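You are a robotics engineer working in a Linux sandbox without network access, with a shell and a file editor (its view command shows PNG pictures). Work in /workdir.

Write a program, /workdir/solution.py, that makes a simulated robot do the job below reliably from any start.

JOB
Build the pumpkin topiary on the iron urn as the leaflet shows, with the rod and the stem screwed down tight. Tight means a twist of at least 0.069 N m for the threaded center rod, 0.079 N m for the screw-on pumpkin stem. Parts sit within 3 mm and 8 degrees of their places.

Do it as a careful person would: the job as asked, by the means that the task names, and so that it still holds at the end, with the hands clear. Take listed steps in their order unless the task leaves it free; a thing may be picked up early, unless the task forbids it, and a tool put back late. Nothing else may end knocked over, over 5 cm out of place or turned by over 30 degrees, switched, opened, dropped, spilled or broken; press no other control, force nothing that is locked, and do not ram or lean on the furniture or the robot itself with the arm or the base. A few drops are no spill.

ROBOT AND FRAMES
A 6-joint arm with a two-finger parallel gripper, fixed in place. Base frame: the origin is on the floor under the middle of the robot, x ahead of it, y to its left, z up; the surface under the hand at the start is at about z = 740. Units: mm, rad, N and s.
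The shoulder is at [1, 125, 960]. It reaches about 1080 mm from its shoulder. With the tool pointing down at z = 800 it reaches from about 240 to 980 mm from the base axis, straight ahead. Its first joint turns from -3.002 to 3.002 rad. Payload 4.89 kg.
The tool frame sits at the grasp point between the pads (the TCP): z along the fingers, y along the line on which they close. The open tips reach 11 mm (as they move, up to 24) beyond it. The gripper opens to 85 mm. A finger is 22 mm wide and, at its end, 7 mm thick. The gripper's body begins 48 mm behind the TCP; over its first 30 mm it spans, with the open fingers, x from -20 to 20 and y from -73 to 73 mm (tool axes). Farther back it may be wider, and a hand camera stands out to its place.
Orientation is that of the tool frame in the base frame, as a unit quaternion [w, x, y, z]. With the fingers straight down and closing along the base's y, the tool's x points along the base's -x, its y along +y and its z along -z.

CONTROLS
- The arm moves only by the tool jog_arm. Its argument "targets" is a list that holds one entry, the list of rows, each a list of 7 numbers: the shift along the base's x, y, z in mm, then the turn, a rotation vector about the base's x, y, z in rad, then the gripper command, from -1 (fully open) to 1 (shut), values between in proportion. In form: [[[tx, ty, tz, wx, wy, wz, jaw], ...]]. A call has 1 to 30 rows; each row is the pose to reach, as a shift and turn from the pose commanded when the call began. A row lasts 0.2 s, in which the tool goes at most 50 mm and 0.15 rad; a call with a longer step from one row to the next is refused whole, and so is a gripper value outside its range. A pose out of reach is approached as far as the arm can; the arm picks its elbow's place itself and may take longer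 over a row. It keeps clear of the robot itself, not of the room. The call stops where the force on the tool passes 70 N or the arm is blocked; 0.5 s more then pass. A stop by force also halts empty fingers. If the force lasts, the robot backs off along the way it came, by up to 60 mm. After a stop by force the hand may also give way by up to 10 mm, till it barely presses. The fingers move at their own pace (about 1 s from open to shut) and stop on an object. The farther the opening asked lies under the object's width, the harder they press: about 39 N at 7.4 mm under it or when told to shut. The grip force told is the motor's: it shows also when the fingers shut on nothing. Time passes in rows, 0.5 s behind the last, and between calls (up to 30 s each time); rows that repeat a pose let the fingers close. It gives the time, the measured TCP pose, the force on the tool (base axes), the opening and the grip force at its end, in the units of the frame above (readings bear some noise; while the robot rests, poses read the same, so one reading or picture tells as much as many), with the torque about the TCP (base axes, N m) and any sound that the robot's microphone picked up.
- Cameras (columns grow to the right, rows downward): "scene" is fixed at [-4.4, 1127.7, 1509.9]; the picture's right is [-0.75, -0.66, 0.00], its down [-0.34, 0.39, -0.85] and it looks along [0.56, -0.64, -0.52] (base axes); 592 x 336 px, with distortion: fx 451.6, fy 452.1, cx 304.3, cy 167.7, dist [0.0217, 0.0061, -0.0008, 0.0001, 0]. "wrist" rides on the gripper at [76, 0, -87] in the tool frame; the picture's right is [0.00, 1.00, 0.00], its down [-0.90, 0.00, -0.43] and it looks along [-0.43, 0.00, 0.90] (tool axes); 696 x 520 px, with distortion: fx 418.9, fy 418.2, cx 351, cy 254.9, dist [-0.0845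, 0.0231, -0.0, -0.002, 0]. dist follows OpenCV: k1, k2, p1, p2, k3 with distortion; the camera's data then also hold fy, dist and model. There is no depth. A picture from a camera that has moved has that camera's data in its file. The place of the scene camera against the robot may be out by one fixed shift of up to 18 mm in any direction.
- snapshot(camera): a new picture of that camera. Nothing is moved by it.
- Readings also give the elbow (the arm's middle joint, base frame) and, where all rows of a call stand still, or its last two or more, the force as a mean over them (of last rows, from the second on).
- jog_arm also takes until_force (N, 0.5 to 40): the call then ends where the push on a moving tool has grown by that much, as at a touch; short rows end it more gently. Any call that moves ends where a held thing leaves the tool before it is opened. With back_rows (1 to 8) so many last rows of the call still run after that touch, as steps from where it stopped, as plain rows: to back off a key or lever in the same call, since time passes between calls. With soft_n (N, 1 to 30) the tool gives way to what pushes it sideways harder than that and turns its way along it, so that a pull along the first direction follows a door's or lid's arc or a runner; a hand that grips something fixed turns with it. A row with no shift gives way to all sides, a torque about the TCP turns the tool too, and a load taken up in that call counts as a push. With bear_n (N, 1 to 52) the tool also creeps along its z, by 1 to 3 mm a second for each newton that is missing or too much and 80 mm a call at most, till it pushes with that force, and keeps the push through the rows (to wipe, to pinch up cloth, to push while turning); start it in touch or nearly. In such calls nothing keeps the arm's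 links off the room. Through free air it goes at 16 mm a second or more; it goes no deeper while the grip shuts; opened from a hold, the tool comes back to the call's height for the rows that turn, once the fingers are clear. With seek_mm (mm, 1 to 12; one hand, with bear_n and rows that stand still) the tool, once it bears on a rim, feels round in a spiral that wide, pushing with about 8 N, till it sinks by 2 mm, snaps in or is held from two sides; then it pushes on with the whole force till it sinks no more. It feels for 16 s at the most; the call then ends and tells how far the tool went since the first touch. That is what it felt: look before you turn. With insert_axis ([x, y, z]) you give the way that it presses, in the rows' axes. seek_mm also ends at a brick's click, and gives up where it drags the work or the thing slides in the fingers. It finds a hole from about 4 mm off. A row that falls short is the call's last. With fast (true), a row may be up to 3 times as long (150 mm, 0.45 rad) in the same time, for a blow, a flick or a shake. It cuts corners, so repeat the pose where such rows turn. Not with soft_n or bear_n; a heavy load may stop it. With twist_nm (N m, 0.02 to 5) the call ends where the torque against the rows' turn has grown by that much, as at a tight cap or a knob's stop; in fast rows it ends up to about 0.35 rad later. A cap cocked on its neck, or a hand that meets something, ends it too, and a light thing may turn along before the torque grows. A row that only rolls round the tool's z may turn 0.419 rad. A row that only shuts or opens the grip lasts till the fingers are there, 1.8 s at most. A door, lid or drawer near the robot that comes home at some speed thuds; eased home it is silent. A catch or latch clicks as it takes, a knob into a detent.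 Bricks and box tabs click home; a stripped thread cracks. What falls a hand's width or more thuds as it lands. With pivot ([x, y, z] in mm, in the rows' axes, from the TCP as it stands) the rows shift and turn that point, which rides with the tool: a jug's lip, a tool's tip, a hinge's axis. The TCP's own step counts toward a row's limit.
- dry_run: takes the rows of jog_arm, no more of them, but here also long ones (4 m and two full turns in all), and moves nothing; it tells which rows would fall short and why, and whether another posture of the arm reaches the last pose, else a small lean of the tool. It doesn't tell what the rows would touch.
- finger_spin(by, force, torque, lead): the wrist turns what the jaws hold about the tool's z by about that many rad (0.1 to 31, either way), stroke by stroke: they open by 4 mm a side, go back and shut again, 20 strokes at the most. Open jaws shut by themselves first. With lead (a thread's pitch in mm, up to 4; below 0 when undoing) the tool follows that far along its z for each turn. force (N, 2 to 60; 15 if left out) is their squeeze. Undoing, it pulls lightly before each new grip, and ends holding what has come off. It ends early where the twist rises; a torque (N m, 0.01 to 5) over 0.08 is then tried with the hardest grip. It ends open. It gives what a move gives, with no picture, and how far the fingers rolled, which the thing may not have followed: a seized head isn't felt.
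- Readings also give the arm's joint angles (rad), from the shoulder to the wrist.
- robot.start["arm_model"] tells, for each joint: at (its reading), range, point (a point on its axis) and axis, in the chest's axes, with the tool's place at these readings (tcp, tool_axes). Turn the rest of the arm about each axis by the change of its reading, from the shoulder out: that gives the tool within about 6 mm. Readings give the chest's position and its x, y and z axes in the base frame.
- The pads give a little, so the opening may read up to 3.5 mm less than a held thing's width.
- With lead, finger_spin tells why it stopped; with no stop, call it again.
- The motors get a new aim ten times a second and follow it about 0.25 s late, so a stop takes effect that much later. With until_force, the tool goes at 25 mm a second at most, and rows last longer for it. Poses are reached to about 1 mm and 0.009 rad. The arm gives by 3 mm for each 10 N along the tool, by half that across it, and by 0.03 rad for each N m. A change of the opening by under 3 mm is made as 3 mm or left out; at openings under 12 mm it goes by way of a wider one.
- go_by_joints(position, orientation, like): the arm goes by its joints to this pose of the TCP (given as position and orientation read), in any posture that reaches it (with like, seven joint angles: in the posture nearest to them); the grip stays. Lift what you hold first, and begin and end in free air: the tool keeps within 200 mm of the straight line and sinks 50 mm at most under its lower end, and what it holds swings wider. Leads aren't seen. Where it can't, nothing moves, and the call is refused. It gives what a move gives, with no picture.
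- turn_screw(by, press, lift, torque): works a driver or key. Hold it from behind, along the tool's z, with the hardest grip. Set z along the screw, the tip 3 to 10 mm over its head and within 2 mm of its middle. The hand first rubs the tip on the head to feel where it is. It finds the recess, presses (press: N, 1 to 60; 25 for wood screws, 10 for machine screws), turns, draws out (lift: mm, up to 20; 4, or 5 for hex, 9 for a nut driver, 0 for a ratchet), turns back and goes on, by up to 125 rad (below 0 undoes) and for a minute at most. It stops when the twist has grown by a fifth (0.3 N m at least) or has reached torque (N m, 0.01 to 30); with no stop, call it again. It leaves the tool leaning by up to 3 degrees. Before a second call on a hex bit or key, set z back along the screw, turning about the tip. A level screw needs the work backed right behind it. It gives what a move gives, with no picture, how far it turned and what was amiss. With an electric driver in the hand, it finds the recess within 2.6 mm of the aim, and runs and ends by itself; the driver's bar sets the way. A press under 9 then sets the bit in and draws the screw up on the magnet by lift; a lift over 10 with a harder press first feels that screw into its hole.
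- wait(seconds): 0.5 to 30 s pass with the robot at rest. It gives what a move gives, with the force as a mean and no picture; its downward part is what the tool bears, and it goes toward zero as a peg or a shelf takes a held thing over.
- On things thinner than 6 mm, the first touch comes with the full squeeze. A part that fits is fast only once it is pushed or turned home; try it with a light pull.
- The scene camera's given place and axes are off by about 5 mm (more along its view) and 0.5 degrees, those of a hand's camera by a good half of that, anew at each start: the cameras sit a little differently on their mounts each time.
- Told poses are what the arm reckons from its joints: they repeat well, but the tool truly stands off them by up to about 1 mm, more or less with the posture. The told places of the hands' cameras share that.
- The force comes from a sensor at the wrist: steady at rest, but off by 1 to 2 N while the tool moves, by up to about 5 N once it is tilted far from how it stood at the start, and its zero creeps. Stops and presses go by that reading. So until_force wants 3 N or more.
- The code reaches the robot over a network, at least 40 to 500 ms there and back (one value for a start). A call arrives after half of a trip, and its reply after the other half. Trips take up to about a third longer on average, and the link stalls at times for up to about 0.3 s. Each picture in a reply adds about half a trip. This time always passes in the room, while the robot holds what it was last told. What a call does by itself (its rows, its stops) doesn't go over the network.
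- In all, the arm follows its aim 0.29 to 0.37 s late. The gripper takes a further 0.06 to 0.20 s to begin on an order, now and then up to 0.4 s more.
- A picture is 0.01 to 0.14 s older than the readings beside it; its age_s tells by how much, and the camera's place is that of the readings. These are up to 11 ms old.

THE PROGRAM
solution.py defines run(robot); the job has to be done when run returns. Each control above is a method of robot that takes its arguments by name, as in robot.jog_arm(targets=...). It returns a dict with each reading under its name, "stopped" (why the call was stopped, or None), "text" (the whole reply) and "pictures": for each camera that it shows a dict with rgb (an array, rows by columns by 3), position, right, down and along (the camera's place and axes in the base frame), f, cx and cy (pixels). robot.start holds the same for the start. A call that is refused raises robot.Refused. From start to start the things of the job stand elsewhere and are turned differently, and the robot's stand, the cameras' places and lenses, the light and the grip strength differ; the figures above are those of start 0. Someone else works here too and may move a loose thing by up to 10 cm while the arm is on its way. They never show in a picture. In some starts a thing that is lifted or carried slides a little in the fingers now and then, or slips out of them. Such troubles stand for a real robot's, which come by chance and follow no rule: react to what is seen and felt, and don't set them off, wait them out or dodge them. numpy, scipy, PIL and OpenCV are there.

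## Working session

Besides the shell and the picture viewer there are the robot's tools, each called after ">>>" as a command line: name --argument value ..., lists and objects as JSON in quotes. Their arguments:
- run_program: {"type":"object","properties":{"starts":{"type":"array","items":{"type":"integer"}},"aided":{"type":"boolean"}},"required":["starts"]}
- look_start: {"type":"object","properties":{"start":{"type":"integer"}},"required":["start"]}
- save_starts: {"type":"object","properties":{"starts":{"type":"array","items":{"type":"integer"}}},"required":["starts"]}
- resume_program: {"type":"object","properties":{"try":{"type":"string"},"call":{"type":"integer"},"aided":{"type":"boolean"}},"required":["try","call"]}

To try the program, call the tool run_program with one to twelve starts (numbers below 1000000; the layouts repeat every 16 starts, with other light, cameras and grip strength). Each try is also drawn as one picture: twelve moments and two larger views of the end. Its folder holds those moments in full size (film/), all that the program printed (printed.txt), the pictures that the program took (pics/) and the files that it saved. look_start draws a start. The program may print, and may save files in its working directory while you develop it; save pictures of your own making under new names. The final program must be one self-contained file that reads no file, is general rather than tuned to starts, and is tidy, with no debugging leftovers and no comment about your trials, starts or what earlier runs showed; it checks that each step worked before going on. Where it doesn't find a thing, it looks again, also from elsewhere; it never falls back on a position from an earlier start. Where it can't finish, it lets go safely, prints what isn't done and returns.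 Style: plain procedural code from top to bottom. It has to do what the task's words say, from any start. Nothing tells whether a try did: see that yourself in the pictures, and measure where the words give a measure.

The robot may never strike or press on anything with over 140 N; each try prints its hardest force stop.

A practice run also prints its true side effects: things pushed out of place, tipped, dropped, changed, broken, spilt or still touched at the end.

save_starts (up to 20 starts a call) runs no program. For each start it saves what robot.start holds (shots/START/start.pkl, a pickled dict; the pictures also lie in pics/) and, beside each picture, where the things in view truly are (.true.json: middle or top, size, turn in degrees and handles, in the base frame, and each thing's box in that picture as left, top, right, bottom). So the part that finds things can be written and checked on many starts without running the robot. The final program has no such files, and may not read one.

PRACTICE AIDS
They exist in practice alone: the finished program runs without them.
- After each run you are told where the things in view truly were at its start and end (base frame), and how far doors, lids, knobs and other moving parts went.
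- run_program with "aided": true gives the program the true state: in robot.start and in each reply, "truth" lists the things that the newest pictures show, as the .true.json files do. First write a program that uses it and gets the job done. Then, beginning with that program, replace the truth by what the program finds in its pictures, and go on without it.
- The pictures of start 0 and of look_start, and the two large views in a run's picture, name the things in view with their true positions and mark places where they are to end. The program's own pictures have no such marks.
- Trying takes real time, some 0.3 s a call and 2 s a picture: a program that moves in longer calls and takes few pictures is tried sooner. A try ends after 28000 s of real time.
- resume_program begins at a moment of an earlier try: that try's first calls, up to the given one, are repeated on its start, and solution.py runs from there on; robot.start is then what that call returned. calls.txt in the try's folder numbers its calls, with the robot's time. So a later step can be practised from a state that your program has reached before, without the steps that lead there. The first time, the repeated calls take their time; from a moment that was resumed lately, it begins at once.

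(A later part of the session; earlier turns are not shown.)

```bash
cd /workdir && cat mk.sh && wc -l src/*.py x_log.py && cat src/00_head.py src/10_arm.py src/20_plan.py
```

```text
#!/bin/bash
cd /workdir; cat src/*.py > solution.py; [ "$1" = final ] || cat x_log.py >> solution.py; python3 -m pyflakes solution.py 2>/dev/null | head; python3 -c "import solution"
   99 src/00_head.py
   88 src/10_arm.py
  196 src/20_plan.py
  121 src/30_see.py
  148 src/32_fit.py
   68 src/35_room.py
  233 src/38_look.py
  216 src/50_handle.py
  241 src/60_build.py
   59 x_log.py
 1469 total
"""Builds the pumpkin topiary: rod, three pumpkins with two leaf collars between them, stem.

Units are mm, rad, N and N m. A part's pose is its foot (the middle of its underside) and
its axis (from the foot to the top). A tool pose is a position p and a rotation matrix R.
"""
from types import SimpleNamespace

import cv2
import numpy as np
from scipy.ndimage import gaussian_filter1d, map_coordinates
from scipy.optimize import least_squares
from scipy.spatial import ConvexHull
from scipy.spatial.transform import Rotation

UP = np.array([0.0, 0.0, 1.0])
HEADINGS = np.radians(np.arange(0, 360, 5))
TABLE_Z = 740.0
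CAMERA_MOUNT = np.array([76.0, 0.0, -87.0])  # the hand camera's place in the tool frame

# Radius and height of each thing.
SIZE = {
    "urn": (46.0, 80.0), "holder": (42.0, 35.0), "rod": (6.0, 141.0), "stem": (12.5, 32.0),
    "orange": (29.0, 44.0), "green": (29.0, 9.0), "white": (25.0, 38.0),
    "red": (26.0, 9.0), "blue": (21.0, 32.0),
}
NAME = {
    "urn": "iron urn", "holder": "rod holder", "rod": "center rod", "stem": "stem",
    "orange": "orange pumpkin", "green": "green collar", "white": "white pumpkin",
    "red": "red collar", "blue": "blue pumpkin",
}
STACK = ("orange", "green", "white", "red", "blue")  # the leaflet's steps 3 to 7
PARTS = ("rod", *STACK, "stem")  # in the leaflet's order
# How high over the urn's foot each part's foot ends.
SEAT_HEIGHT = {"rod": 72.0, "orange": 72.0, "green": 116.0, "white": 125.0, "red": 163.0, "blue": 172.0, "stem": 204.0}

# What the program has found out and last commanded.
state = SimpleNamespace()


class Setback(Exception):
    """A step did not go as planned; it may be tried again."""


# ---------------------------------------------------------------- geometry

def unit(v):
    return v / np.linalg.norm(v, axis=-1, keepdims=True)


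def level(angle):
    """The horizontal unit vector(s) with this heading."""
    angle = np.asarray(angle, float)
    return np.stack([np.cos(angle), np.sin(angle), np.zeros_like(angle)], -1)


def dot(a, b):
    return (a * b).sum(-1)


def turn_matrix(vector):
    return Rotation.from_rotvec(vector).as_matrix()


def turn_vector(matrix):
    return Rotation.from_matrix(matrix).as_rotvec()


def lean(heading, tilt):
    """Tool rotation(s) with level jaws and the camera's side toward heading.

    The fingers point tilt off straight down, toward heading: a positive tilt puts the
    camera above the hand.
    """
    heading, tilt = np.broadcast_arrays(np.asarray(heading, float), np.asarray(tilt, float))
    ahead, c, s = level(heading), np.cos(tilt)[..., None], np.sin(tilt)[..., None]
    x, z = c * ahead + s * UP, s * ahead - c * UP
    return np.stack([x, np.cross(z, x), z], -1)


def on_table(xy, height=0.0):
    return np.array([xy[0], xy[1], TABLE_Z + height])


def heading_of(v):
    return np.arctan2(v[..., 1], v[..., 0])


def pose_at(foot, axis=UP):
    return SimpleNamespace(foot=np.array(foot, float), axis=axis)


def middle_of(name, pose):
    return pose.foot + SIZE[name][1] / 2 * pose.axis


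def is_upright(pose):
    return pose.axis[2] > 0.9


# ---------------------------------------------------------------- the arm and the hand

JOINT_LOW = np.array([-2.9, -1.2, 0.16, 0.2, 0.45, -2.92])
JOINT_HIGH = np.array([2.9, 1.85, 2.75, 4.2, 2.6, 2.92])
FULL_OPENING = 85.2
PAD_HALF_WIDTH = 11.0


def read_arm(start):
    """The first axis' place and the link lengths, from the robot's own description."""
    model = start["arm_model"]
    point, axis = np.array(model["point"]), np.array(model["axis"])
    upper, fore = (np.linalg.norm(np.cross(point[b] - point[a], axis[1])) for a, b in ((1, 3), (3, 4)))
    return SimpleNamespace(
        base=point[0] + np.round(start["chest position"]), upper=upper, fore=fore,
        side=(point[5] - point[0]) @ axis[1], link=(point[5] - point[6]) @ axis[5],
        hand=(np.array(model["tcp"]) - point[5]) @ axis[6])


def forward(q):
    """For joint angles q: the tool pose, the elbow, the forearm's end and the wrist's corner."""
    arm = state.arm
    swing, shoulder, elbow, pitch, yaw, roll = (q[..., i, None] for i in range(6))
    ahead = level(swing[..., 0])
    left = np.cross(UP, ahead)
    bend = shoulder + elbow
    at_elbow = arm.base + arm.upper * (np.sin(shoulder) * ahead + np.cos(shoulder) * UP)
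    fore_end = at_elbow + arm.fore * (np.sin(bend) * ahead + np.cos(bend) * UP)
    link = np.cos(bend - pitch) * ahead - np.sin(bend - pitch) * UP
    corner = fore_end + arm.side * left
    z = np.cos(yaw) * left + np.sin(yaw) * np.cross(left, link)
    x = -np.cos(roll) * link - np.sin(roll) * np.cross(z, link)
    p = corner + arm.link * link + arm.hand * z
    return p, np.stack([x, np.cross(z, x), z], -1), at_elbow, fore_end, corner


def inverse(p, R):
    """Elbow-up joint angles for tool pose(s), and how far each is from a joint's limit."""
    arm = state.arm
    z = R[..., 2]
    wrist = p - arm.hand * z - arm.base
    radius = np.maximum(np.hypot(wrist[..., 0], wrist[..., 1]), arm.side)
    swing = np.arctan2(wrist[..., 1], wrist[..., 0]) - np.arcsin(arm.side / radius)
    ahead = level(swing)
    left = np.cross(UP, ahead)
    link = unit(np.cross(z, left) + 1e-9)
    fore_end = wrist - arm.link * link
    out, up = dot(fore_end, ahead), fore_end[..., 2]
    cosine = (out ** 2 + up ** 2 - arm.upper ** 2 - arm.fore ** 2) / (2 * arm.upper * arm.fore)
    elbow = np.arccos(np.clip(cosine, -1, 1))
    shoulder = np.arctan2(out, up) - np.arctan2(arm.fore * np.sin(elbow), arm.upper + arm.fore * np.cos(elbow))
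    pitch = shoulder + elbow + np.arctan2(link[..., 2], dot(link, ahead))
    yaw = np.arccos(np.clip(dot(z, left), -1, 1))
    roll = np.arctan2(-dot(R[..., 0], np.cross(z, link)), -dot(R[..., 0], link))
    q = np.stack(np.broadcast_arrays(swing, shoulder, elbow, pitch, yaw, roll), -1)
    return q, np.minimum(q - JOINT_LOW, JOINT_HIGH - q).min(-1)


def tip_reach(opening):
    """How far the fingertips reach beyond the TCP; they swing on links 57 mm long."""
    return np.sqrt(57.15 ** 2 - (opening / 2 - 5.8) ** 2) - 32.8


def hand_balls(opening):
    """The hand as balls (x, y, z, radius) in the tool frame."""
    tip, half = tip_reach(opening), opening / 2
    balls = [(0, 0, z, 40) for z in range(-135, -280, -28)]
    balls += [(0, y, -70, 22) for y in (-20, 0, 20)] + [(0, 0, -112, 40)]
    balls += [(-41, y, z, 16) for y in (-7, 7) for z in (-90, -103)]
    balls += [(81, 0, -98, 21), (55, 0, -111, 10)]
    for side in (-1, 1):
        balls += [(x, side * (half + 4), tip - back, 4.5) for x in (-7, 7) for back in (4, 15, 26)]
        balls += [(0, side * (half + 12), tip - 42, 17), (0, side * (half * 0.6 + 31), -50, 19),
                  (0, side * (half * 0.4 + 37), -72, 19)]
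    return np.array(balls, float)


def part_balls(name, foot, axis):
    """A part as balls."""
    radius, height = SIZE[name]
    if height > 2 * radius:
        steps = np.linspace(radius, height - radius, 1 + int(height / radius / 1.5))
        return np.array([[*(foot + s * axis), radius] for s in steps])
    across = unit(np.cross(axis, np.eye(3)[np.argmin(np.abs(axis))]))
    rim = turn_matrix(np.outer(np.arange(12) * np.pi / 6, axis)) @ across * (radius - height / 2)
    return np.column_stack([foot + axis * height / 2 + rim, np.full(12, height / 2)])


# ---------------------------------------------------------------- keeping clear

LEAFLET_WIDTH, LEAFLET_HEIGHT, LEAFLET_DEPTH = 420.0, 268.0, 200.0
LEAFLET_SLOPE = np.radians(64)


def posts(name):
    """The room that a thing takes up, as upright cylinders (x, y, radius, top)."""
    thing = state.things[name]
    radius, height = SIZE[name]
    x, y, z = thing.foot
    if name == "urn":
        return [(x, y, radius, z + height - 4), (x, y, 56, z + 14)]
    if is_upright(thing):
        return [(x, y, radius + (2 if name == "rod" else 0), z + height)]
    return [(bx, by, r, bz + r) for bx, by, bz, r in part_balls(name, thing.foot, thing.axis)]


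def body_balls(q, hand):
    """Middles and radii of the balls that stand for hand, wrist and forearm."""
    p, R, at_elbow, fore_end, corner = forward(q)
    wrist = p - state.arm.hand * R[..., 2]
    links = [corner + s * (wrist - corner) for s in (-0.2, 0.2, 0.6)]
    links += [fore_end + s * (corner - fore_end) for s in (-0.15, 0.15, 0.45, 0.75)]
    links += [fore_end + s * (at_elbow - fore_end) for s in (0.1, 0.2, 0.3, 0.42, 0.55, 0.7)]
    middles = np.concatenate([p[:, None] + hand[:, :3] @ R.transpose(0, 2, 1), np.stack(links, 1)], 1)
    return middles, np.concatenate([hand[:, 3], np.full(len(links), 46.0)])


def leaflet_gap(points):
    """The distance of points from the leaflet, a wedge on the table."""
    if state.leaflet is None:
        return np.where(np.hypot(points[..., 0], points[..., 1]) > 500, points[..., 2] - TABLE_Z - LEAFLET_HEIGHT, 999)
    middle, back = state.leaflet
    offset = points - middle
    depth, height = offset @ back, offset[..., 2]
    beside = np.abs(offset @ np.cross(UP, back)) - LEAFLET_WIDTH / 2
    face = np.max([height * np.cos(LEAFLET_SLOPE) - depth * np.sin(LEAFLET_SLOPE), -depth,
                   height - LEAFLET_HEIGHT, depth - LEAFLET_DEPTH], 0)
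    return np.hypot(np.maximum(face, 0), np.maximum(beside, 0)) + np.minimum(np.maximum(face, beside), 0)


def clearance(q, hand, skip=()):
    """For each row of joint angles, the least gap between the robot and the room.

    The things named in skip may come near the hand, though not near the arm.
    """
    middles, radii = body_balls(np.atleast_2d(q), hand)
    gaps = middles[..., 2] - TABLE_Z - radii
    if skip:  # to grip, the fingertips go down to the table
        gaps[:, :len(hand)] += np.where(hand[:, 2] > -30, 60, 0)
    gaps = np.minimum(gaps, leaflet_gap(middles) - radii - 4)
    inside = -(middles[..., :2] @ state.room[:, :2].T + state.room[:, 2]).max(-1)
    gaps = np.minimum(gaps, inside - radii - 10)
    for name in state.things:
        first = len(hand) if name in skip else 0
        for x, y, radius, top in posts(name):
            out = np.hypot(middles[:, first:, 0] - x, middles[:, first:, 1] - y) - radius
            over = middles[:, first:, 2] - top
            gap = np.hypot(np.maximum(out, 0), np.maximum(over, 0)) + np.minimum(np.maximum(out, over), 0)
            gaps[:, first:] = np.minimum(gaps[:, first:], gap - radii[first:])
    return gaps.min(1)


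def present_hand():
    """The balls of the hand as it is now, with what it holds."""
    balls = hand_balls(state.reply["opening"])
    if state.held:
        balls = np.vstack([balls, part_balls(state.held.name, state.held.foot, state.held.axis)])
    return balls


def travel_cost(a, b):
    return np.linalg.norm((b - a) * [700, 600, 400, 250, 250, 100], axis=-1)


def between(a, b, step=18.0):
    return np.linspace(a, b, 2 + int(travel_cost(a, b) / step))


def find_route(start, goal):
    """Joint way points from start to goal that keep clear, by way of raised poses if need be."""
    hand = present_hand()
    ends = clearance(np.array([start, goal]), hand)

    def clear(a, b, least):
        return clearance(between(a, b), hand).min() >= least

    def exits(q, least):
        p, R = forward(q)[:2]
        inward = -unit((p - state.arm.base) * [1, 1, 0])
        found = [q]
        for rise in (50, 120, 200, 280, 360):
            for pull in (0, 60, 160, 320):
                via, slack = inverse(p + rise * UP + pull * inward, R)
                if slack > 0 and clear(q, via, least) and clearance(via, hand)[0] > 25:
                    found.append(via)
        return found

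    if clear(start, goal, min(25, ends.min() - 1)) and (ends.min() > 25 or travel_cost(start, goal) < 130):
        return [start, goal]
    pairs = [(a, b) for a in exits(start, min(20, ends[0] - 2)) for b in exits(goal, min(20, ends[1] - 2))]
    pairs.sort(key=lambda ab: travel_cost(start, ab[0]) + travel_cost(*ab) + travel_cost(ab[1], goal))
    for a, b in pairs:
        if clear(a, b, 25):
            return [start, a, b, goal]
    raise Setback("no clear way for the arm")


def rate_poses(points, R, hand, skip=()):
    """For tool rotations R, each to be taken through the poses points[0], points[1] ...:
    the least clearance (far below zero if out of reach) and a cost of the posture."""
    q, slack = inverse(np.asarray(points), np.broadcast_to(R, (len(points), *R.shape)))
    slack = slack.min(0)
    gap = np.full(len(R), -999.0)
    reached = slack > 0
    if reached.any():
        gap[reached] = np.min([clearance(stage[reached], hand, skip) for stage in q], 0)
    cost = 60 * np.maximum(0.2 - slack, 0) + 0.004 * travel_cost(joints(), q[-1])
    return gap, cost


# ---------------------------------------------------------------- moving

def joints():
    return np.array(state.reply["joint angles"])[[0, 1, 3, 4, 5, 6]]


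def tool_pose():
    w, x, y, z = state.reply["orientation"]
    return np.array(state.reply["position"], float), Rotation.from_quat([x, y, z, w]).as_matrix()


def held_pose(in_hand=None):
    """The pose of the held part in the base frame."""
    in_hand = in_hand or state.held
    p, R = tool_pose()
    return pose_at(p + R @ in_hand.foot, R @ in_hand.axis)


def send(rows, **options):
    """One call of jog_arm; rows are (shift, turn) from the commanded pose."""
    targets = [[*map(float, shift), *map(float, turn), float(state.jaw)] for shift, turn in rows]
    state.reply = state.robot.jog_arm(targets=[targets], **options)
    return state.reply["stopped"]


def follow(poses, **options):
    """Goes through the tool poses, one a row, and tells why it stopped early, if it did."""
    p, R = tool_pose()
    while poses:
        count = min(len(poses), 16)
        rows = [(to - p, turn_vector(to_R @ R.T)) for to, to_R in poses[:count]]
        p, R = poses[count - 1]
        poses = poses[count:]
        stopped = send(rows if poses else rows + rows[-1:], **options)
        if stopped:
            return stopped
        if np.linalg.norm(tool_pose()[0] - p) > 8:
            return "the arm fell short"
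    return None


def line(goal, goal_R=None, step=30.0, **options):
    """Moves the tool in a straight line."""
    p, R = tool_pose()
    turn = np.zeros(3) if goal_R is None else turn_vector(goal_R @ R.T)
    count = 1 + int(max(np.linalg.norm(goal - p) / step, np.linalg.norm(turn) / 0.12))
    return follow([(p + s * (goal - p), turn_matrix(s * turn) @ R) for s in np.arange(1, count + 1) / count], **options)


def travel(goal, goal_R):
    """Moves the tool to a pose by a clear route."""
    q, slack = inverse(goal, goal_R)
    if slack < -0.03:
        raise Setback("the pose is out of reach")
    route = find_route(joints(), q)
    path = np.vstack([between(a, b, 5.0) for a, b in zip(route, route[1:])])
    path_p, path_R = forward(path)[:2]
    steps = np.maximum(np.linalg.norm(np.diff(path_p, axis=0), axis=1) / 42,
                       Rotation.from_matrix(path_R[1:] @ path_R[:-1].transpose(0, 2, 1)).magnitude() / 0.13)
    done = np.concatenate([[0], np.cumsum(steps)])
    marks = np.linspace(0, done[-1], 2 + int(done[-1]))[1:-1]
    rows = np.column_stack([np.interp(marks, done, angles) for angles in path.T])
    stopped = follow(list(zip(*forward(rows)[:2])) + [(goal, goal_R)])
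    if stopped:
        raise Setback(f"stopped on the way ({stopped})")


def set_jaws(opening):
    """Drives the jaws toward an opening (0 grips with full force) and gives the opening reached."""
    state.jaw = float(np.clip(1 - 2 * opening / FULL_OPENING, -1, 1))
    send([(np.zeros(3), np.zeros(3))] * 2)
    return state.reply["opening"]
```

```bash
cd /workdir && cat src/30_see.py src/32_fit.py src/35_room.py
```

```text
# ---------------------------------------------------------------- pictures

def to_pixels(view, points):
    local = (np.asarray(points, float) - view.place) @ view.axes
    return view.focus * local[..., :2] / np.maximum(local[..., 2:], 1e-3) + view.middle


def to_rays(view, pixels):
    flat = (np.reshape(pixels, (-1, 2)) - view.middle) / view.focus
    return unit(np.column_stack([flat, np.ones(len(flat))]) @ view.axes.T)


def to_level(view, pixels, z):
    """Where the rays through these pixels meet the level z."""
    rays = to_rays(view, pixels)
    return view.place + rays * ((z - view.place[2]) / np.minimum(rays[:, 2:], -1e-3))


def sample(image, pixels, outside=0.0):
    return map_coordinates(image, [pixels[..., 1], pixels[..., 0]], order=1, cval=outside, output=float)


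def disc(radius):
    return cv2.getStructuringElement(cv2.MORPH_ELLIPSE, (2 * int(radius) + 1,) * 2)


def table_tint(red, blue, light):
    """The table's tint: the greenest of the tints that fill a good part of the picture."""
    lit = (light > np.percentile(light, 90) - 0.7) & (blue > -0.4)
    counts, red_edges, blue_edges = np.histogram2d(red[lit], blue[lit], 100, [(-0.5, 0.5)] * 2)
    counts = cv2.GaussianBlur(counts, (0, 0), 1.2)
    peaks = np.argwhere((counts == cv2.dilate(counts, np.ones((5, 5)))) & (counts > 0.15 * counts.max()))
    i, j = peaks[np.argmin(peaks[:, 0])]
    return red_edges[i] + 0.005, blue_edges[j] + 0.005


def make_view(picture, tint=None):
    """A picture without distortion, its camera, and each pixel's redness, blueness and lightness.

    All three are logarithms, taken against the table, so light and colour cast cancel.
    """
    view = SimpleNamespace(focus=picture["f"], middle=np.array([picture["cx"], picture["cy"]]))
    view.place = np.array(picture["position"], float)
    view.axes = np.column_stack([picture["right"], picture["down"], picture["along"]])
    lens, ideal = (np.array([[view.focus, 0, picture["cx"]], [0, fy, picture["cy"]], [0, 0, 1.0]])
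                   for fy in (picture["fy"], view.focus))
    maps = cv2.initUndistortRectifyMap(lens, np.array(picture["dist"], float), None, ideal,
                                       picture["rgb"].shape[1::-1], cv2.CV_32FC1)
    view.rgb = cv2.remap(picture["rgb"].astype(np.float32), *maps, cv2.INTER_LINEAR, borderMode=cv2.BORDER_REPLICATE)
    logs = np.log(cv2.GaussianBlur(view.rgb, (0, 0), 0.8) + 8)
    red, blue, light = logs[..., 0] - logs[..., 1], logs[..., 2] - logs[..., 1], logs[..., 1]
    view.tint = tint or table_tint(red, blue, light)
    view.red, view.blue = red - view.tint[0], blue - view.tint[1]
    alike = (np.abs(view.red) < 0.045) & (np.abs(view.blue) < 0.08) & (light > np.percentile(light, 90) - 1.0)
    view.light = light - (np.median(light[alike]) if alike.mean() > 0.02 else np.percentile(light, 80))
    view.table = cv2.medianBlur((alike & (view.light > -0.6)).astype(np.uint8), 5)
    view.hidden = np.zeros(light.shape, bool)
    return view


def colour_mask(view, name):
    red, blue, light = view.red, view.blue, view.light
    if name in ("orange", "red"):
        mask = red > 0.42
    elif name in ("green", "urn"):
        mask = (blue < -0.28) & (red < 0.14)
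    elif name == "blue":
        mask = blue > 0.2
    elif name == "white":
        mask = (red > 0.06) & (red < 0.18) & (blue > -0.1) & (blue < 0.15) & (light > -0.6)
    elif name == "holder":
        mask = (red > 0.18) & (red < 0.42) & (blue < -0.12) & (light > -0.6)
    else:
        mask = (red > 0.15) & (red < 0.5) & (blue < -0.08) & (light < -0.55)
    return cv2.morphologyEx((mask & ~view.hidden).astype(np.uint8), cv2.MORPH_OPEN, disc(1))


# For each thing: redness and blueness, the height of its coloured part, and that part's
# area seen from above and from the side.
LOOKS = {
    "urn": (0.04, -0.52, 72, 5500, 0), "holder": (0.26, -0.23, 28, 3600, 1500),
    "orange": (0.68, -0.44, 22, 2500, 2000), "green": (-0.14, -0.55, 5, 2200, 400),
    "white": (0.11, 0.03, 19, 1850, 1500), "red": (1.04, -0.17, 5, 1750, 350),
    "blue": (-0.04, 0.42, 16, 1300, 1050), "stem": (0.27, -0.17, 11, 560, 480),
}


def blobs(view, name):
    """Patches of this thing's colour and size that lie on the table, best first."""
    red, blue, height, top_area, side_area = LOOKS[name]
    count, labels, stats, _ = cv2.connectedComponentsWithStats(colour_mask(view, name))
    found = []
    for label in 1 + np.flatnonzero(stats[1:, cv2.CC_STAT_AREA] >= 12):
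        left, top, width, depth = stats[label, :4]
        pixels = np.argwhere(labels[top:top + depth, left:left + width] == label)[:, ::-1] + [left, top]
        hull = cv2.convexHull(pixels.astype(np.int32))[:, 0]
        moments = cv2.moments(hull)
        if moments["m00"] == 0:
            continue
        point = to_level(view, np.array([moments["m10"], moments["m01"]]) / moments["m00"], TABLE_Z + height)[0]
        sight = point - view.place
        scale, steep = sight @ view.axes[:, 2] / view.focus, -unit(sight)[2]
        area = (moments["m00"] + (width + depth) * 0.8) * scale ** 2 * (unit(sight) @ view.axes[:, 2])
        flat = name in ("urn", "holder", "green", "red")
        expected = (top_area * steep + side_area * np.sqrt(1 - steep ** 2) if flat
                    else side_area + (top_area - side_area) * steep ** 2)
        size = area / max(expected, 1.0)
        at = pixels[:, 1], pixels[:, 0]
        tint_miss = np.hypot((np.median(view.red[at]) - red) / 0.08, (np.median(view.blue[at]) - blue) / 0.12)
        if not (0.35 < size < 1.7 and tint_miss < (3.5 if red > 0.5 else 1.8) and scale * view.focus < 2500):
            continue
        distance = cv2.distanceTransform(cv2.fillConvexPoly(np.ones(labels.shape, np.uint8), hull, 0), cv2.DIST_L2, 3)
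        gap = max(14 if name == "urn" else 5, 2 * scale)
        band = (np.abs(distance * scale - gap - 6) < max(6, scale)) & ~view.hidden
        around = view.table[band].mean() if band.any() else 0.0
        if around > 0.3:
            found.append(SimpleNamespace(point=point, pixels=pixels, size=size, around=around,
                                         score=around - abs(np.log(size)) - 0.1 * tint_miss))
    return sorted(found, key=lambda blob: -blob.score)


# ---------------------------------------------------------------- fitting outlines

def barrel(radius, height):
    return [[(height * s, radius * r) for low, r in ((0.0, 0.5), (0.07, 0.79), (0.2, 0.92), (0.4, 0.98))
             for s in (low, 1 - low)]]


# Each thing's shape as convex pieces, each given by its rings (height, radius).
# Of the urn only the moss counts; of the rod in its holder, what sticks out.
ROD_TOP, ROD_STUD = [(127.3, 5.9), (130.5, 3.8)], [(130.5, 2.9), (139.2, 2.9), (140.6, 2.0)]
SHAPE = {
    "urn": [[(71.0, 40.8)]],
    "rod": [[(0, 5.9), *ROD_TOP], ROD_STUD], "stored rod": [[(30, 6.1), *ROD_TOP], ROD_STUD],
    "stem": [[(0, 12.3), (4, 10.8)], [(4, 10.8), (9, 9.0)], [(9, 9.0), (16, 8.1)], [(16, 8.1), (31, 7.6)]],
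    "orange": barrel(29, 44), "white": barrel(25.3, 38), "blue": barrel(21, 32),
    "green": [[(0, 21), (3, 28.4), (5, 28.4), (9, 21)]], "red": [[(0, 20), (3, 25.5), (5, 25.5), (9, 20)]],
}
MOUTH = {"orange": [[(44, 8.4)]], "white": [[(38, 8.6)]], "blue": [[(31.7, 8.4)]]}  # the rim of a pumpkin's hole
CIRCLE = level(np.arange(48) * np.pi / 24)
ALONG_TABLE = [[20.0, 0, 0], [0, 20.0, 0]]


def ramp(values, low, high):
    return np.clip((values - low) / (high - low), 0, 1)


def likeness(view, name):
    """How well each pixel has the thing's colour, from 0 to 1."""
    red, blue, light = view.red, view.blue, view.light
    if name in ("orange", "red"):
        return ramp(red, 0.15, 0.6)
    if name in ("green", "urn"):
        return ramp(blue, -0.08, -0.45) * ramp(red, 0.35, 0.2)
    if name == "blue":
        return ramp(blue, 0.0, 0.3)
    if name == "white":
        return ramp(red, 0.01, 0.09) * ramp(light, -1.0, -0.4) * ramp(blue, -0.2, -0.08)
    return ramp(red, 0.05, 0.25) * ramp(light, 0.3, -0.3)


def outline(view, rings, pose):
    """The corners of a piece's outline in the picture, and the outward normals of its sides."""
    across = unit(np.cross(pose.axis, [0.6, -0.48, 0.64]))
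    circle = CIRCLE @ [across, np.cross(pose.axis, across), pose.axis]
    pixels = to_pixels(view, np.vstack([pose.foot + s * pose.axis + r * circle for s, r in rings]))
    corners = pixels[cv2.convexHull(pixels.astype(np.float32), returnPoints=False)[:, 0]]
    sides = np.roll(corners, -1, 0) - corners
    return corners, unit(sides[:, ::-1] * [1, -1])


def outside(view, pieces, pose, pixels):
    """How far, in pixels, these pixels lie outside the shape's outline."""
    return np.min([(pixels @ normals.T - dot(corners, normals)).max(1)
                   for corners, normals in (outline(view, rings, pose) for rings in pieces)], 0)


def cover(view, outlines, margin=0):
    """The pixels within any of these convex outlines."""
    mask = np.zeros(view.hidden.shape, np.uint8)
    for corners in outlines:
        cv2.fillConvexPoly(mask, cv2.convexHull(np.clip(corners, -3000, 3000).round().astype(np.int32)), 1)
    return cv2.dilate(mask, disc(margin)) > 0


def silhouette(view, name, pose, margin=0):
    return cover(view, [outline(view, rings, pose)[0] for rings in SHAPE[name]], margin)


def find_edges(view, signal, pieces, pose, reach):
    """Pixels within reach of the outline where the signal falls off outward.

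    A signal of several channels may change either way. Also gives how many points of the
    outline were in sight, and how many there are.
    """
    points, normals = [], []
    for rings in pieces:
        corners, side_normals = outline(view, rings, pose)
        closed = np.vstack([corners, corners[:1]])
        along = np.concatenate([[0], np.cumsum(np.linalg.norm(np.diff(closed, axis=0), axis=1))])
        marks = np.linspace(0, along[-1], int(np.clip(along[-1] / 2, 40, 300)), endpoint=False)
        points.append(np.column_stack([np.interp(marks, along, values) for values in closed.T]))
        normals.append(side_normals[np.searchsorted(along, marks, "right") - 1])
    points, normals = np.vstack(points), np.vstack(normals)
    outer = outside(view, pieces, pose, points + normals) > 0.5
    in_sight = outer & (sample(view.hidden.view(np.uint8), points, 1.0) < 0.5)
    offsets = np.arange(-reach - 2, reach + 2.1, 0.5)
    paths = points[in_sight, None] + offsets[:, None] * normals[in_sight, None]
    falls = [-2 * gaussian_filter1d(sample(channel, paths, np.nan), 1.5, axis=1, order=1) for channel in signal]
    fall = np.nan_to_num(falls[0] if len(falls) == 1 else np.linalg.norm(falls, axis=0))
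    fall *= sample(view.hidden.view(np.uint8), paths) < 0.5
    best = np.argmax(fall * np.exp(-0.5 * (offsets / reach) ** 2), 1)
    peak = fall[np.arange(len(best)), best]
    weights = np.maximum(fall - 0.6 * peak[:, None], 0) * (np.abs(np.arange(len(offsets)) - best[:, None]) < 5)
    found = peak > 0.04
    pixels = (weights[found, :, None] * paths[found]).sum(1) / weights[found].sum(1)[:, None]
    return SimpleNamespace(pixels=pixels, in_sight=in_sight.sum(), total=outer.sum())


def edge_signals(view, name, pose, mm, fine):
    """Each outline of the thing, with the signal that falls off across it."""
    if "rod" in name or (name == "stem" and fine):
        return [(SHAPE[name], np.moveaxis(view.rgb, 2, 0) / np.percentile(view.rgb[::4, ::4], 75))]
    alike = likeness(view, name)
    if name not in MOUTH or unit(view.place - pose.foot - SIZE[name][1] * pose.axis) @ pose.axis < 0.3:
        return [(SHAPE[name], [alike])]
    hole = ramp(cv2.dilate(view.light, disc(2.5 / mm)) - view.light, 0.05, 0.4) if name == "white" else -alike
    return [(SHAPE[name], [alike]), (MOUTH[name], [hole])]


def fit(view, name, guess, shifts, turns=(), reach=10.0):
    """The pose near guess whose outline fits the picture.

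    The rows of shifts and turns are the ways in which it may differ, each as long as is likely.
    The result tells which share of the outline is in sight, and which share of that is matched.
    """
    ways = np.array([[*shift, 0, 0, 0] for shift in shifts] + [[0, 0, 0, *turn] for turn in turns] + [[0] * 6])
    half = SHAPE[name][-1][-1][0] / 2 if name not in STACK else SIZE[name][1] / 2
    mm = np.linalg.norm(guess.foot + half * guess.axis - view.place) / view.focus
    rough = max(0.8, (1.0 if name in STACK else 0.3) / mm)  # lobes and leaves make an outline rough

    def posed(amounts):
        change = amounts @ ways
        axis = turn_matrix(change[3:]) @ guess.axis
        return pose_at(guess.foot + change[:3] + half * (guess.axis - axis), axis)

    def misses(amounts):  # the last amount is the blur that widens or narrows the whole outline
        pose = posed(amounts)
        return np.concatenate([outside(view, pieces, pose, found.pixels) - amounts[-1] * blur
                               for (pieces, _), found, blur in zip(signals, edges, (0.7, -0.7))]) / rough

    amounts, nudges = np.zeros(len(ways)), 0.01 * np.eye(len(ways))
    for stage, band in enumerate((reach, reach / 2, min(reach / 2, 3.0 if name in STACK else 1.5))):
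        band = max(band / mm, 3.0)
        signals = edge_signals(view, name, guess, mm, stage == 2)
        edges = [find_edges(view, signal, pieces, posed(amounts), band) for pieces, signal in signals]
        for _ in range(4):
            miss = misses(amounts)
            slope = np.array([misses(amounts + nudge) - miss for nudge in nudges]) / 0.01
            weights = 40 / max(len(miss), 40) / (1 + (miss / max(1.0, band / rough / 4)) ** 2)
            amounts -= np.linalg.solve(slope * weights @ slope.T + np.eye(len(ways)), slope * weights @ miss + amounts)
    pose = posed(amounts)
    pose.edges = edges[0].pixels
    pose.seen = edges[0].in_sight / max(edges[0].total, 1)
    good = np.split(np.abs(misses(amounts)) < 2, [len(pose.edges)])
    pose.match = np.mean([part.sum() / max(found.in_sight, 10) for part, found in zip(good, edges)])
    return pose


# ---------------------------------------------------------------- the room

CELL = 5.0
GRID = np.stack(np.meshgrid(*[np.arange(-1400, 1400, CELL)] * 2, [TABLE_Z], indexing="ij"), -1)[:, :, 0]


def note_table(view):
    """Adds what the view shows of the table top to the map; the walls lie outside of it."""
    count, labels, stats, _ = cv2.connectedComponentsWithStats(cv2.morphologyEx(view.table, cv2.MORPH_OPEN, disc(3)))
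    if count < 2:
        return
    table = labels == 1 + np.argmax(stats[1:, cv2.CC_STAT_AREA])
    paper = colour_mask(view, "white")
    pixels = to_pixels(view, GRID)
    facing = unit(GRID - view.place) @ view.axes[:, 2] > 0.6
    state.table_map |= facing & (sample(table.astype(np.uint8), pixels) > 0.5)
    state.paper_map |= facing & (sample(paper, pixels) > 0.5)
    outline = cv2.convexHull(GRID[state.table_map][:, :2].astype(np.float32))[:, 0]
    state.room = ConvexHull(np.vstack([outline, 200 * level(np.arange(8) * np.pi / 4)[:, :2]])).equations
    state.table_edges = ConvexHull(outline).equations


def find_leaflet():
    """The middle of the leaflet's lower edge and the way it leans back, or None.

    That edge is as long as the leaflet is wide, with paper behind it and bare table
    before it and at both ends.
    """
    table = state.table_map.astype(np.float32)
    paper = (state.paper_map & ~state.table_map).astype(np.float32)
    size, half = len(table), int(LEAFLET_WIDTH / 2 / CELL)
    best, best_score = None, 2.2
    for degrees in np.arange(0, 360, 1.5):
        back = level(np.radians(degrees))
        side = np.cross(UP, back)
        warp = np.array([[side[1], back[1], 0], [side[0], back[0], 0]])
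        warp[:, 2] = (size / 2) * (1 - warp[:, :2].sum(1))
        bare, white = (cv2.warpAffine(layer, warp, (size, size), flags=cv2.INTER_LINEAR | cv2.WARP_INVERSE_MAP)
                       for layer in (table, paper))

        def mean(layer, depth, width, behind, beside=0):
            return np.roll(cv2.blur(layer, (width, depth)), (-behind, -beside), (0, 1))

        ends = mean(bare, 9, 5, 4, half + 3) + mean(bare, 9, 5, 4, -half - 3)
        score = mean(bare, 5, 2 * half + 1, -3) + mean(white - bare, 5, 2 * half + 1, 2) + ends / 2
        row, column = np.unravel_index(np.argmax(score), score.shape)
        if score[row, column] > best_score:
            best_score = score[row, column]
            best = on_table(CELL * ((row - 0.5 - size / 2) * back + (column - size / 2) * side)), back
    return best


def viewpoint(point, distance, heading=None, tilt=np.radians(17), sight=np.radians(17)):
    """A tool pose, or None, whose camera sees the point from that far, sight off the fingers' line.

    Heading and tilt are wishes; where tilt equals sight, the camera is straight over the point.
    """
    headings, tilts = (a.ravel() for a in np.meshgrid(HEADINGS[::2], np.radians(np.arange(-42, 49, 6))))
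    R = lean(headings, tilts)
    p = point - R @ (CAMERA_MOUNT + distance * np.array([-np.sin(sight), 0, np.cos(sight)]))
    gap, cost = rate_poses([p], R, present_hand())
    cost = cost + 40 * np.abs(tilts - tilt) + np.where(gap > 26, 0, np.inf)
    if heading is not None:
        cost += 40 * np.abs(np.sin((headings - heading) / 2))
    best = np.argmin(cost)
    return (p[best], R[best]) if np.isfinite(cost[best]) else None
```

```bash
cd /workdir && cat src/38_look.py
```

```text
# ---------------------------------------------------------------- finding the things

# The height of a part's middle when it lies on its side, and how its top end dips.
LYING = {"stem": (10.1, 0.137), "rod": (6.0, 0.0), "orange": (29.0, 0.0), "white": (25.0, 0.0), "blue": (21.0, 0.0)}
STORED_HEIGHT = 5.0  # of the rod's foot in its holder


def place_camera(view, mount):
    """Sets the hand camera where it truly sits: mount is its offset from the TCP and its twist."""
    view.place = view.tcp + view.told_axes @ mount[:3]
    view.axes = view.told_axes @ turn_matrix(mount[3:] / 100)
    return view


def hand_view(picture):
    """A picture of the hand camera as a view, with what the fingers hide."""
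    view = make_view(picture, state.tint)
    view.tcp, R = tool_pose()
    view.told_axes = view.axes
    place_camera(view, state.mount)
    half, tip = state.reply["opening"] / 2, tip_reach(state.reply["opening"])
    pad = [(x, y, z) for x in (-11, 11) for y in (half, half + 8) for z in (tip, tip - 38)]
    links = [(x, y, z) for x in (-12, 12) for y, z in ((half + 2, tip - 25), (half + 13, tip - 23), (half + 2, -45))]
    levers = [(x, y, z) for x in (-14, 14) for y, z in ((half + 4, tip - 40), (half + 32, tip - 40), (72, -62), (half + 4, -62))]
    view.hidden = cover(view, [to_pixels(view, view.tcp + np.multiply(piece, [1, side, 1]) @ R.T)
                               for piece in (pad, links, levers) for side in (-1, 1)], 3)
    return view


def look():
    return hand_view(state.robot.snapshot(camera="wrist")["pictures"]["wrist"])


def lying_pose(name, point, heading):
    rise, dip = LYING[name]
    axis = np.cos(dip) * level(heading) - np.sin(dip) * UP
    return pose_at(on_table(point, rise) - SIZE[name][1] / 2 * axis, axis)


def fit_on_table(view, name, guess, reach=10.0):
    return fit(view, name, guess, ALONG_TABLE, [] if is_upright(guess) else [0.4 * UP], reach)


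def resting_guesses(view, name, blob):
    """The part standing at the blob, and lying there in the way that covers the blob best."""
    guesses = [pose_at(on_table(blob.point))]
    if name not in LYING:
        return guesses

    def stray(pose):
        middle = np.vstack([outline(view, rings, pose)[0] for rings in SHAPE[name]])
        moments = cv2.moments(cv2.convexHull(middle.astype(np.float32)))
        shift = np.array([moments["m10"], moments["m01"]]) / moments["m00"] - to_pixels(view, blob.point)
        return np.abs(outside(view, SHAPE[name], pose, rim + shift)).mean()

    rim = cv2.convexHull(blob.pixels.astype(np.int32))[:, 0]
    lying = [lying_pose(name, blob.point, heading) for heading in HEADINGS[::3]]
    if name in MOUTH:  # both ends are alike: call the nearer one the top
        lying = [pose for pose in lying if pose.axis @ (view.place - blob.point) >= 0]
    best = min(lying, key=stray)
    return guesses + [best]


def is_free_table(point):
    edges = state.table_edges
    return (edges[:, :2] @ point[:2] + edges[:, 2]).max() < 20 and (state.leaflet is None or leaflet_gap(point) > 5)


def sight_stored_rod(view):
    """The rod's pose in its holder as this view shows it, or None."""
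    holder = sight(view, "holder") or state.things.get("holder")
    if holder is None:
        return None
    starts = [holder.foot + STORED_HEIGHT * UP + shift for shift in (np.zeros(3), *(7 * CIRCLE[::12]))]
    pose = max((fit(view, "stored rod", pose_at(foot), ALONG_TABLE, reach=6) for foot in starts), key=lambda p: p.match)
    return pose if pose.match > 0.75 and pose.seen > 0.7 else None


def sight(view, name):
    """The thing's pose on the table as this view shows it, or None."""
    if name == "rod":
        return sight_stored_rod(view)
    found = [blob for blob in blobs(view, name) if is_free_table(on_table(blob.point, 5))][:3]
    if name == "holder":
        return next((pose_at(on_table(blob.point)) for blob in found if blob.size > 0.65 and blob.around > 0.45), None)
    poses = [fit_on_table(view, name, guess) for blob in found for guess in resting_guesses(view, name, blob)]
    poses = [pose for pose in poses if pose.match > (0.72 if name == "stem" else 0.62) and pose.seen > 0.6]
    return max(poses, key=lambda pose: pose.match + 0.1 * (is_upright(pose) and name in MOUTH), default=None)


def seat_of(name):
    return state.things["urn"].foot + SEAT_HEIGHT[name] * UP


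def note(name, pose):
    """Notes where a thing is; what is mounted goes with the urn, and the holder with the rod."""
    state.things[name] = pose
    if name == "urn":
        state.things.update({part: pose_at(seat_of(part)) for part in state.mounted})
    if name == "rod" and is_upright(pose):
        state.things["holder"] = pose_at(on_table(pose.foot))


def loose_things():
    busy = state.mounted + ([state.held.name] if state.held else [])
    return [name for name in ("urn", "holder", *PARTS) if name not in busy]


def note_things(view):
    """Notes the loose things that the view shows for the first time, or in a new place."""
    for name in loose_things():
        pose, known = sight(view, name), state.things.get(name)
        if pose and (known is None or np.linalg.norm(middle_of(name, pose) - middle_of(name, known)) > 15):
            note(name, pose)


def shown(view):
    """The cells of the table that the view shows well."""
    blocked = view.hidden.copy()
    for name, thing in state.things.items():
        if name in ("urn", "holder") or name in state.mounted:
            radius, height = SIZE[name]
            blocked |= cover(view, [outline(view, [(0, radius), (height, radius)], thing)[0]])
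    free = cv2.erode((~blocked).view(np.uint8), disc(14), borderValue=0)
    sights = GRID - view.place
    return (sample(free, to_pixels(view, GRID)) > 0.5) & (unit(sights)[..., 2] < -0.6) & (sights @ view.axes[:, 2] > 0)


def scene_hints():
    """Where the fixed camera sees the things, roughly."""
    view = make_view(state.robot.snapshot(camera="scene")["pictures"]["scene"])
    note_table(view)
    found = {name: [blob.point for blob in blobs(view, name) if is_free_table(on_table(blob.point, 5))] for name in LOOKS}
    return {name: on_table(points[0]) for name, points in found.items() if points}


def search(names, near):
    """Looks over the table, outward from near, until these things and the leaflet are found."""
    unseen = np.ones(GRID.shape[:2], bool)
    in_reach = np.linalg.norm(GRID[..., :2] - state.arm.base[:2], axis=-1) < 1150
    for _ in range(24):
        missing = [name for name in names if name not in state.things]
        if not missing and state.leaflet is not None:
            return
        edges = state.table_edges
        table = in_reach & ((GRID[..., :2] @ edges[:, :2].T + edges[:, 2]).max(-1) < -10)
        if state.leaflet is not None:
            table &= leaflet_gap(GRID + 5 * UP) > 0
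        if (unseen & table).sum() < 100:
            unseen[:] = True
        distance = np.linalg.norm(GRID - near, axis=-1)
        worth = cv2.blur((unseen & table) * np.exp(-distance / 200), (41, 41))
        point = GRID[np.unravel_index(np.argmax(worth), worth.shape)]
        unseen &= np.linalg.norm(GRID - point, axis=-1) > 70
        pose = viewpoint(point, 450)
        if pose is None:
            continue
        travel(*pose)
        view = look()
        if not state.held:
            note_table(view)
            state.leaflet = state.leaflet or find_leaflet()
        note_things(view)
        unseen &= ~shown(view)
    missing = [NAME[name] for name in names if name not in state.things] + ["leaflet"] * (state.leaflet is None)
    if missing:
        raise Setback("not found: " + ", ".join(missing))


def survey():
    """Maps the table and finds the leaflet and all things."""
    hints = scene_hints()
    middle = np.median(list(hints.values()), 0) if hints else on_table(tool_pose()[0])
    search(list(SIZE), middle)


def calibrate():
    """Finds how the hand camera sits on its mount, from views of the moss from all sides."""
    def misses(values, views):
        moss = pose_at(values[6:])
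        return [outside(place_camera(view, values[:6]), SHAPE["urn"], moss, view.edges) for view in views]

    for _ in range(3):
        views = []
        for turn, tilt, distance in ((60, 0, 180), (180, 0, 300), (180, 0, 180), (300, 0, 180), (300, 42, 200), (200, 30, 320)):
            moss = seat_of("rod")
            heading = heading_of(moss - state.arm.base) + np.radians(turn)
            pose = viewpoint(moss, distance, heading, np.radians(tilt), np.radians(29))
            if pose is None:
                continue
            travel(*pose)
            view = look()
            urn = fit_on_table(view, "urn", state.things["urn"])
            if urn.match < 0.6:
                find_urn(view)
                break
            view.edges = urn.edges
            views.append(view)
        else:
            start = np.concatenate([state.mount, state.things["urn"].foot])
            likely = np.array([4, 4, 4, 0.7, 0.7, 0.7, 10, 10, 0.3])
            values = least_squares(lambda x: np.concatenate([*misses(x, views), 3 * (x - start) / likely]),
                                   start, loss="soft_l1", f_scale=0.7).x
            if len(views) > 3 and max(np.median(np.abs(miss)) for miss in misses(values, views)) < 1.0:
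                state.mount = values[:6]
                note("urn", pose_at(on_table(values[6:])))
                return
    raise Setback("the hand camera's views don't agree")


def find_urn(view):
    """Measures the urn's place anew, looks for it if it has gone, and tells how far it has moved."""
    before = state.things["urn"]
    hidden = view.hidden
    for name in state.mounted:
        view.hidden = view.hidden | silhouette(view, name, state.things[name], 2)
    if state.held:
        view.hidden = view.hidden | silhouette(view, state.held.name, held_pose(), 5)
    urn = fit_on_table(view, "urn", before, 6)
    view.hidden = hidden
    if urn.seen < 0.3:
        return 0.0
    if urn.match < 0.55:
        urn = sight(view, "urn")
    if urn is None:
        for name in ("urn", *state.mounted):
            del state.things[name]
        search(["urn"], before.foot)
        return np.inf
    note("urn", urn)
    return np.linalg.norm(urn.foot - before.foot)
```

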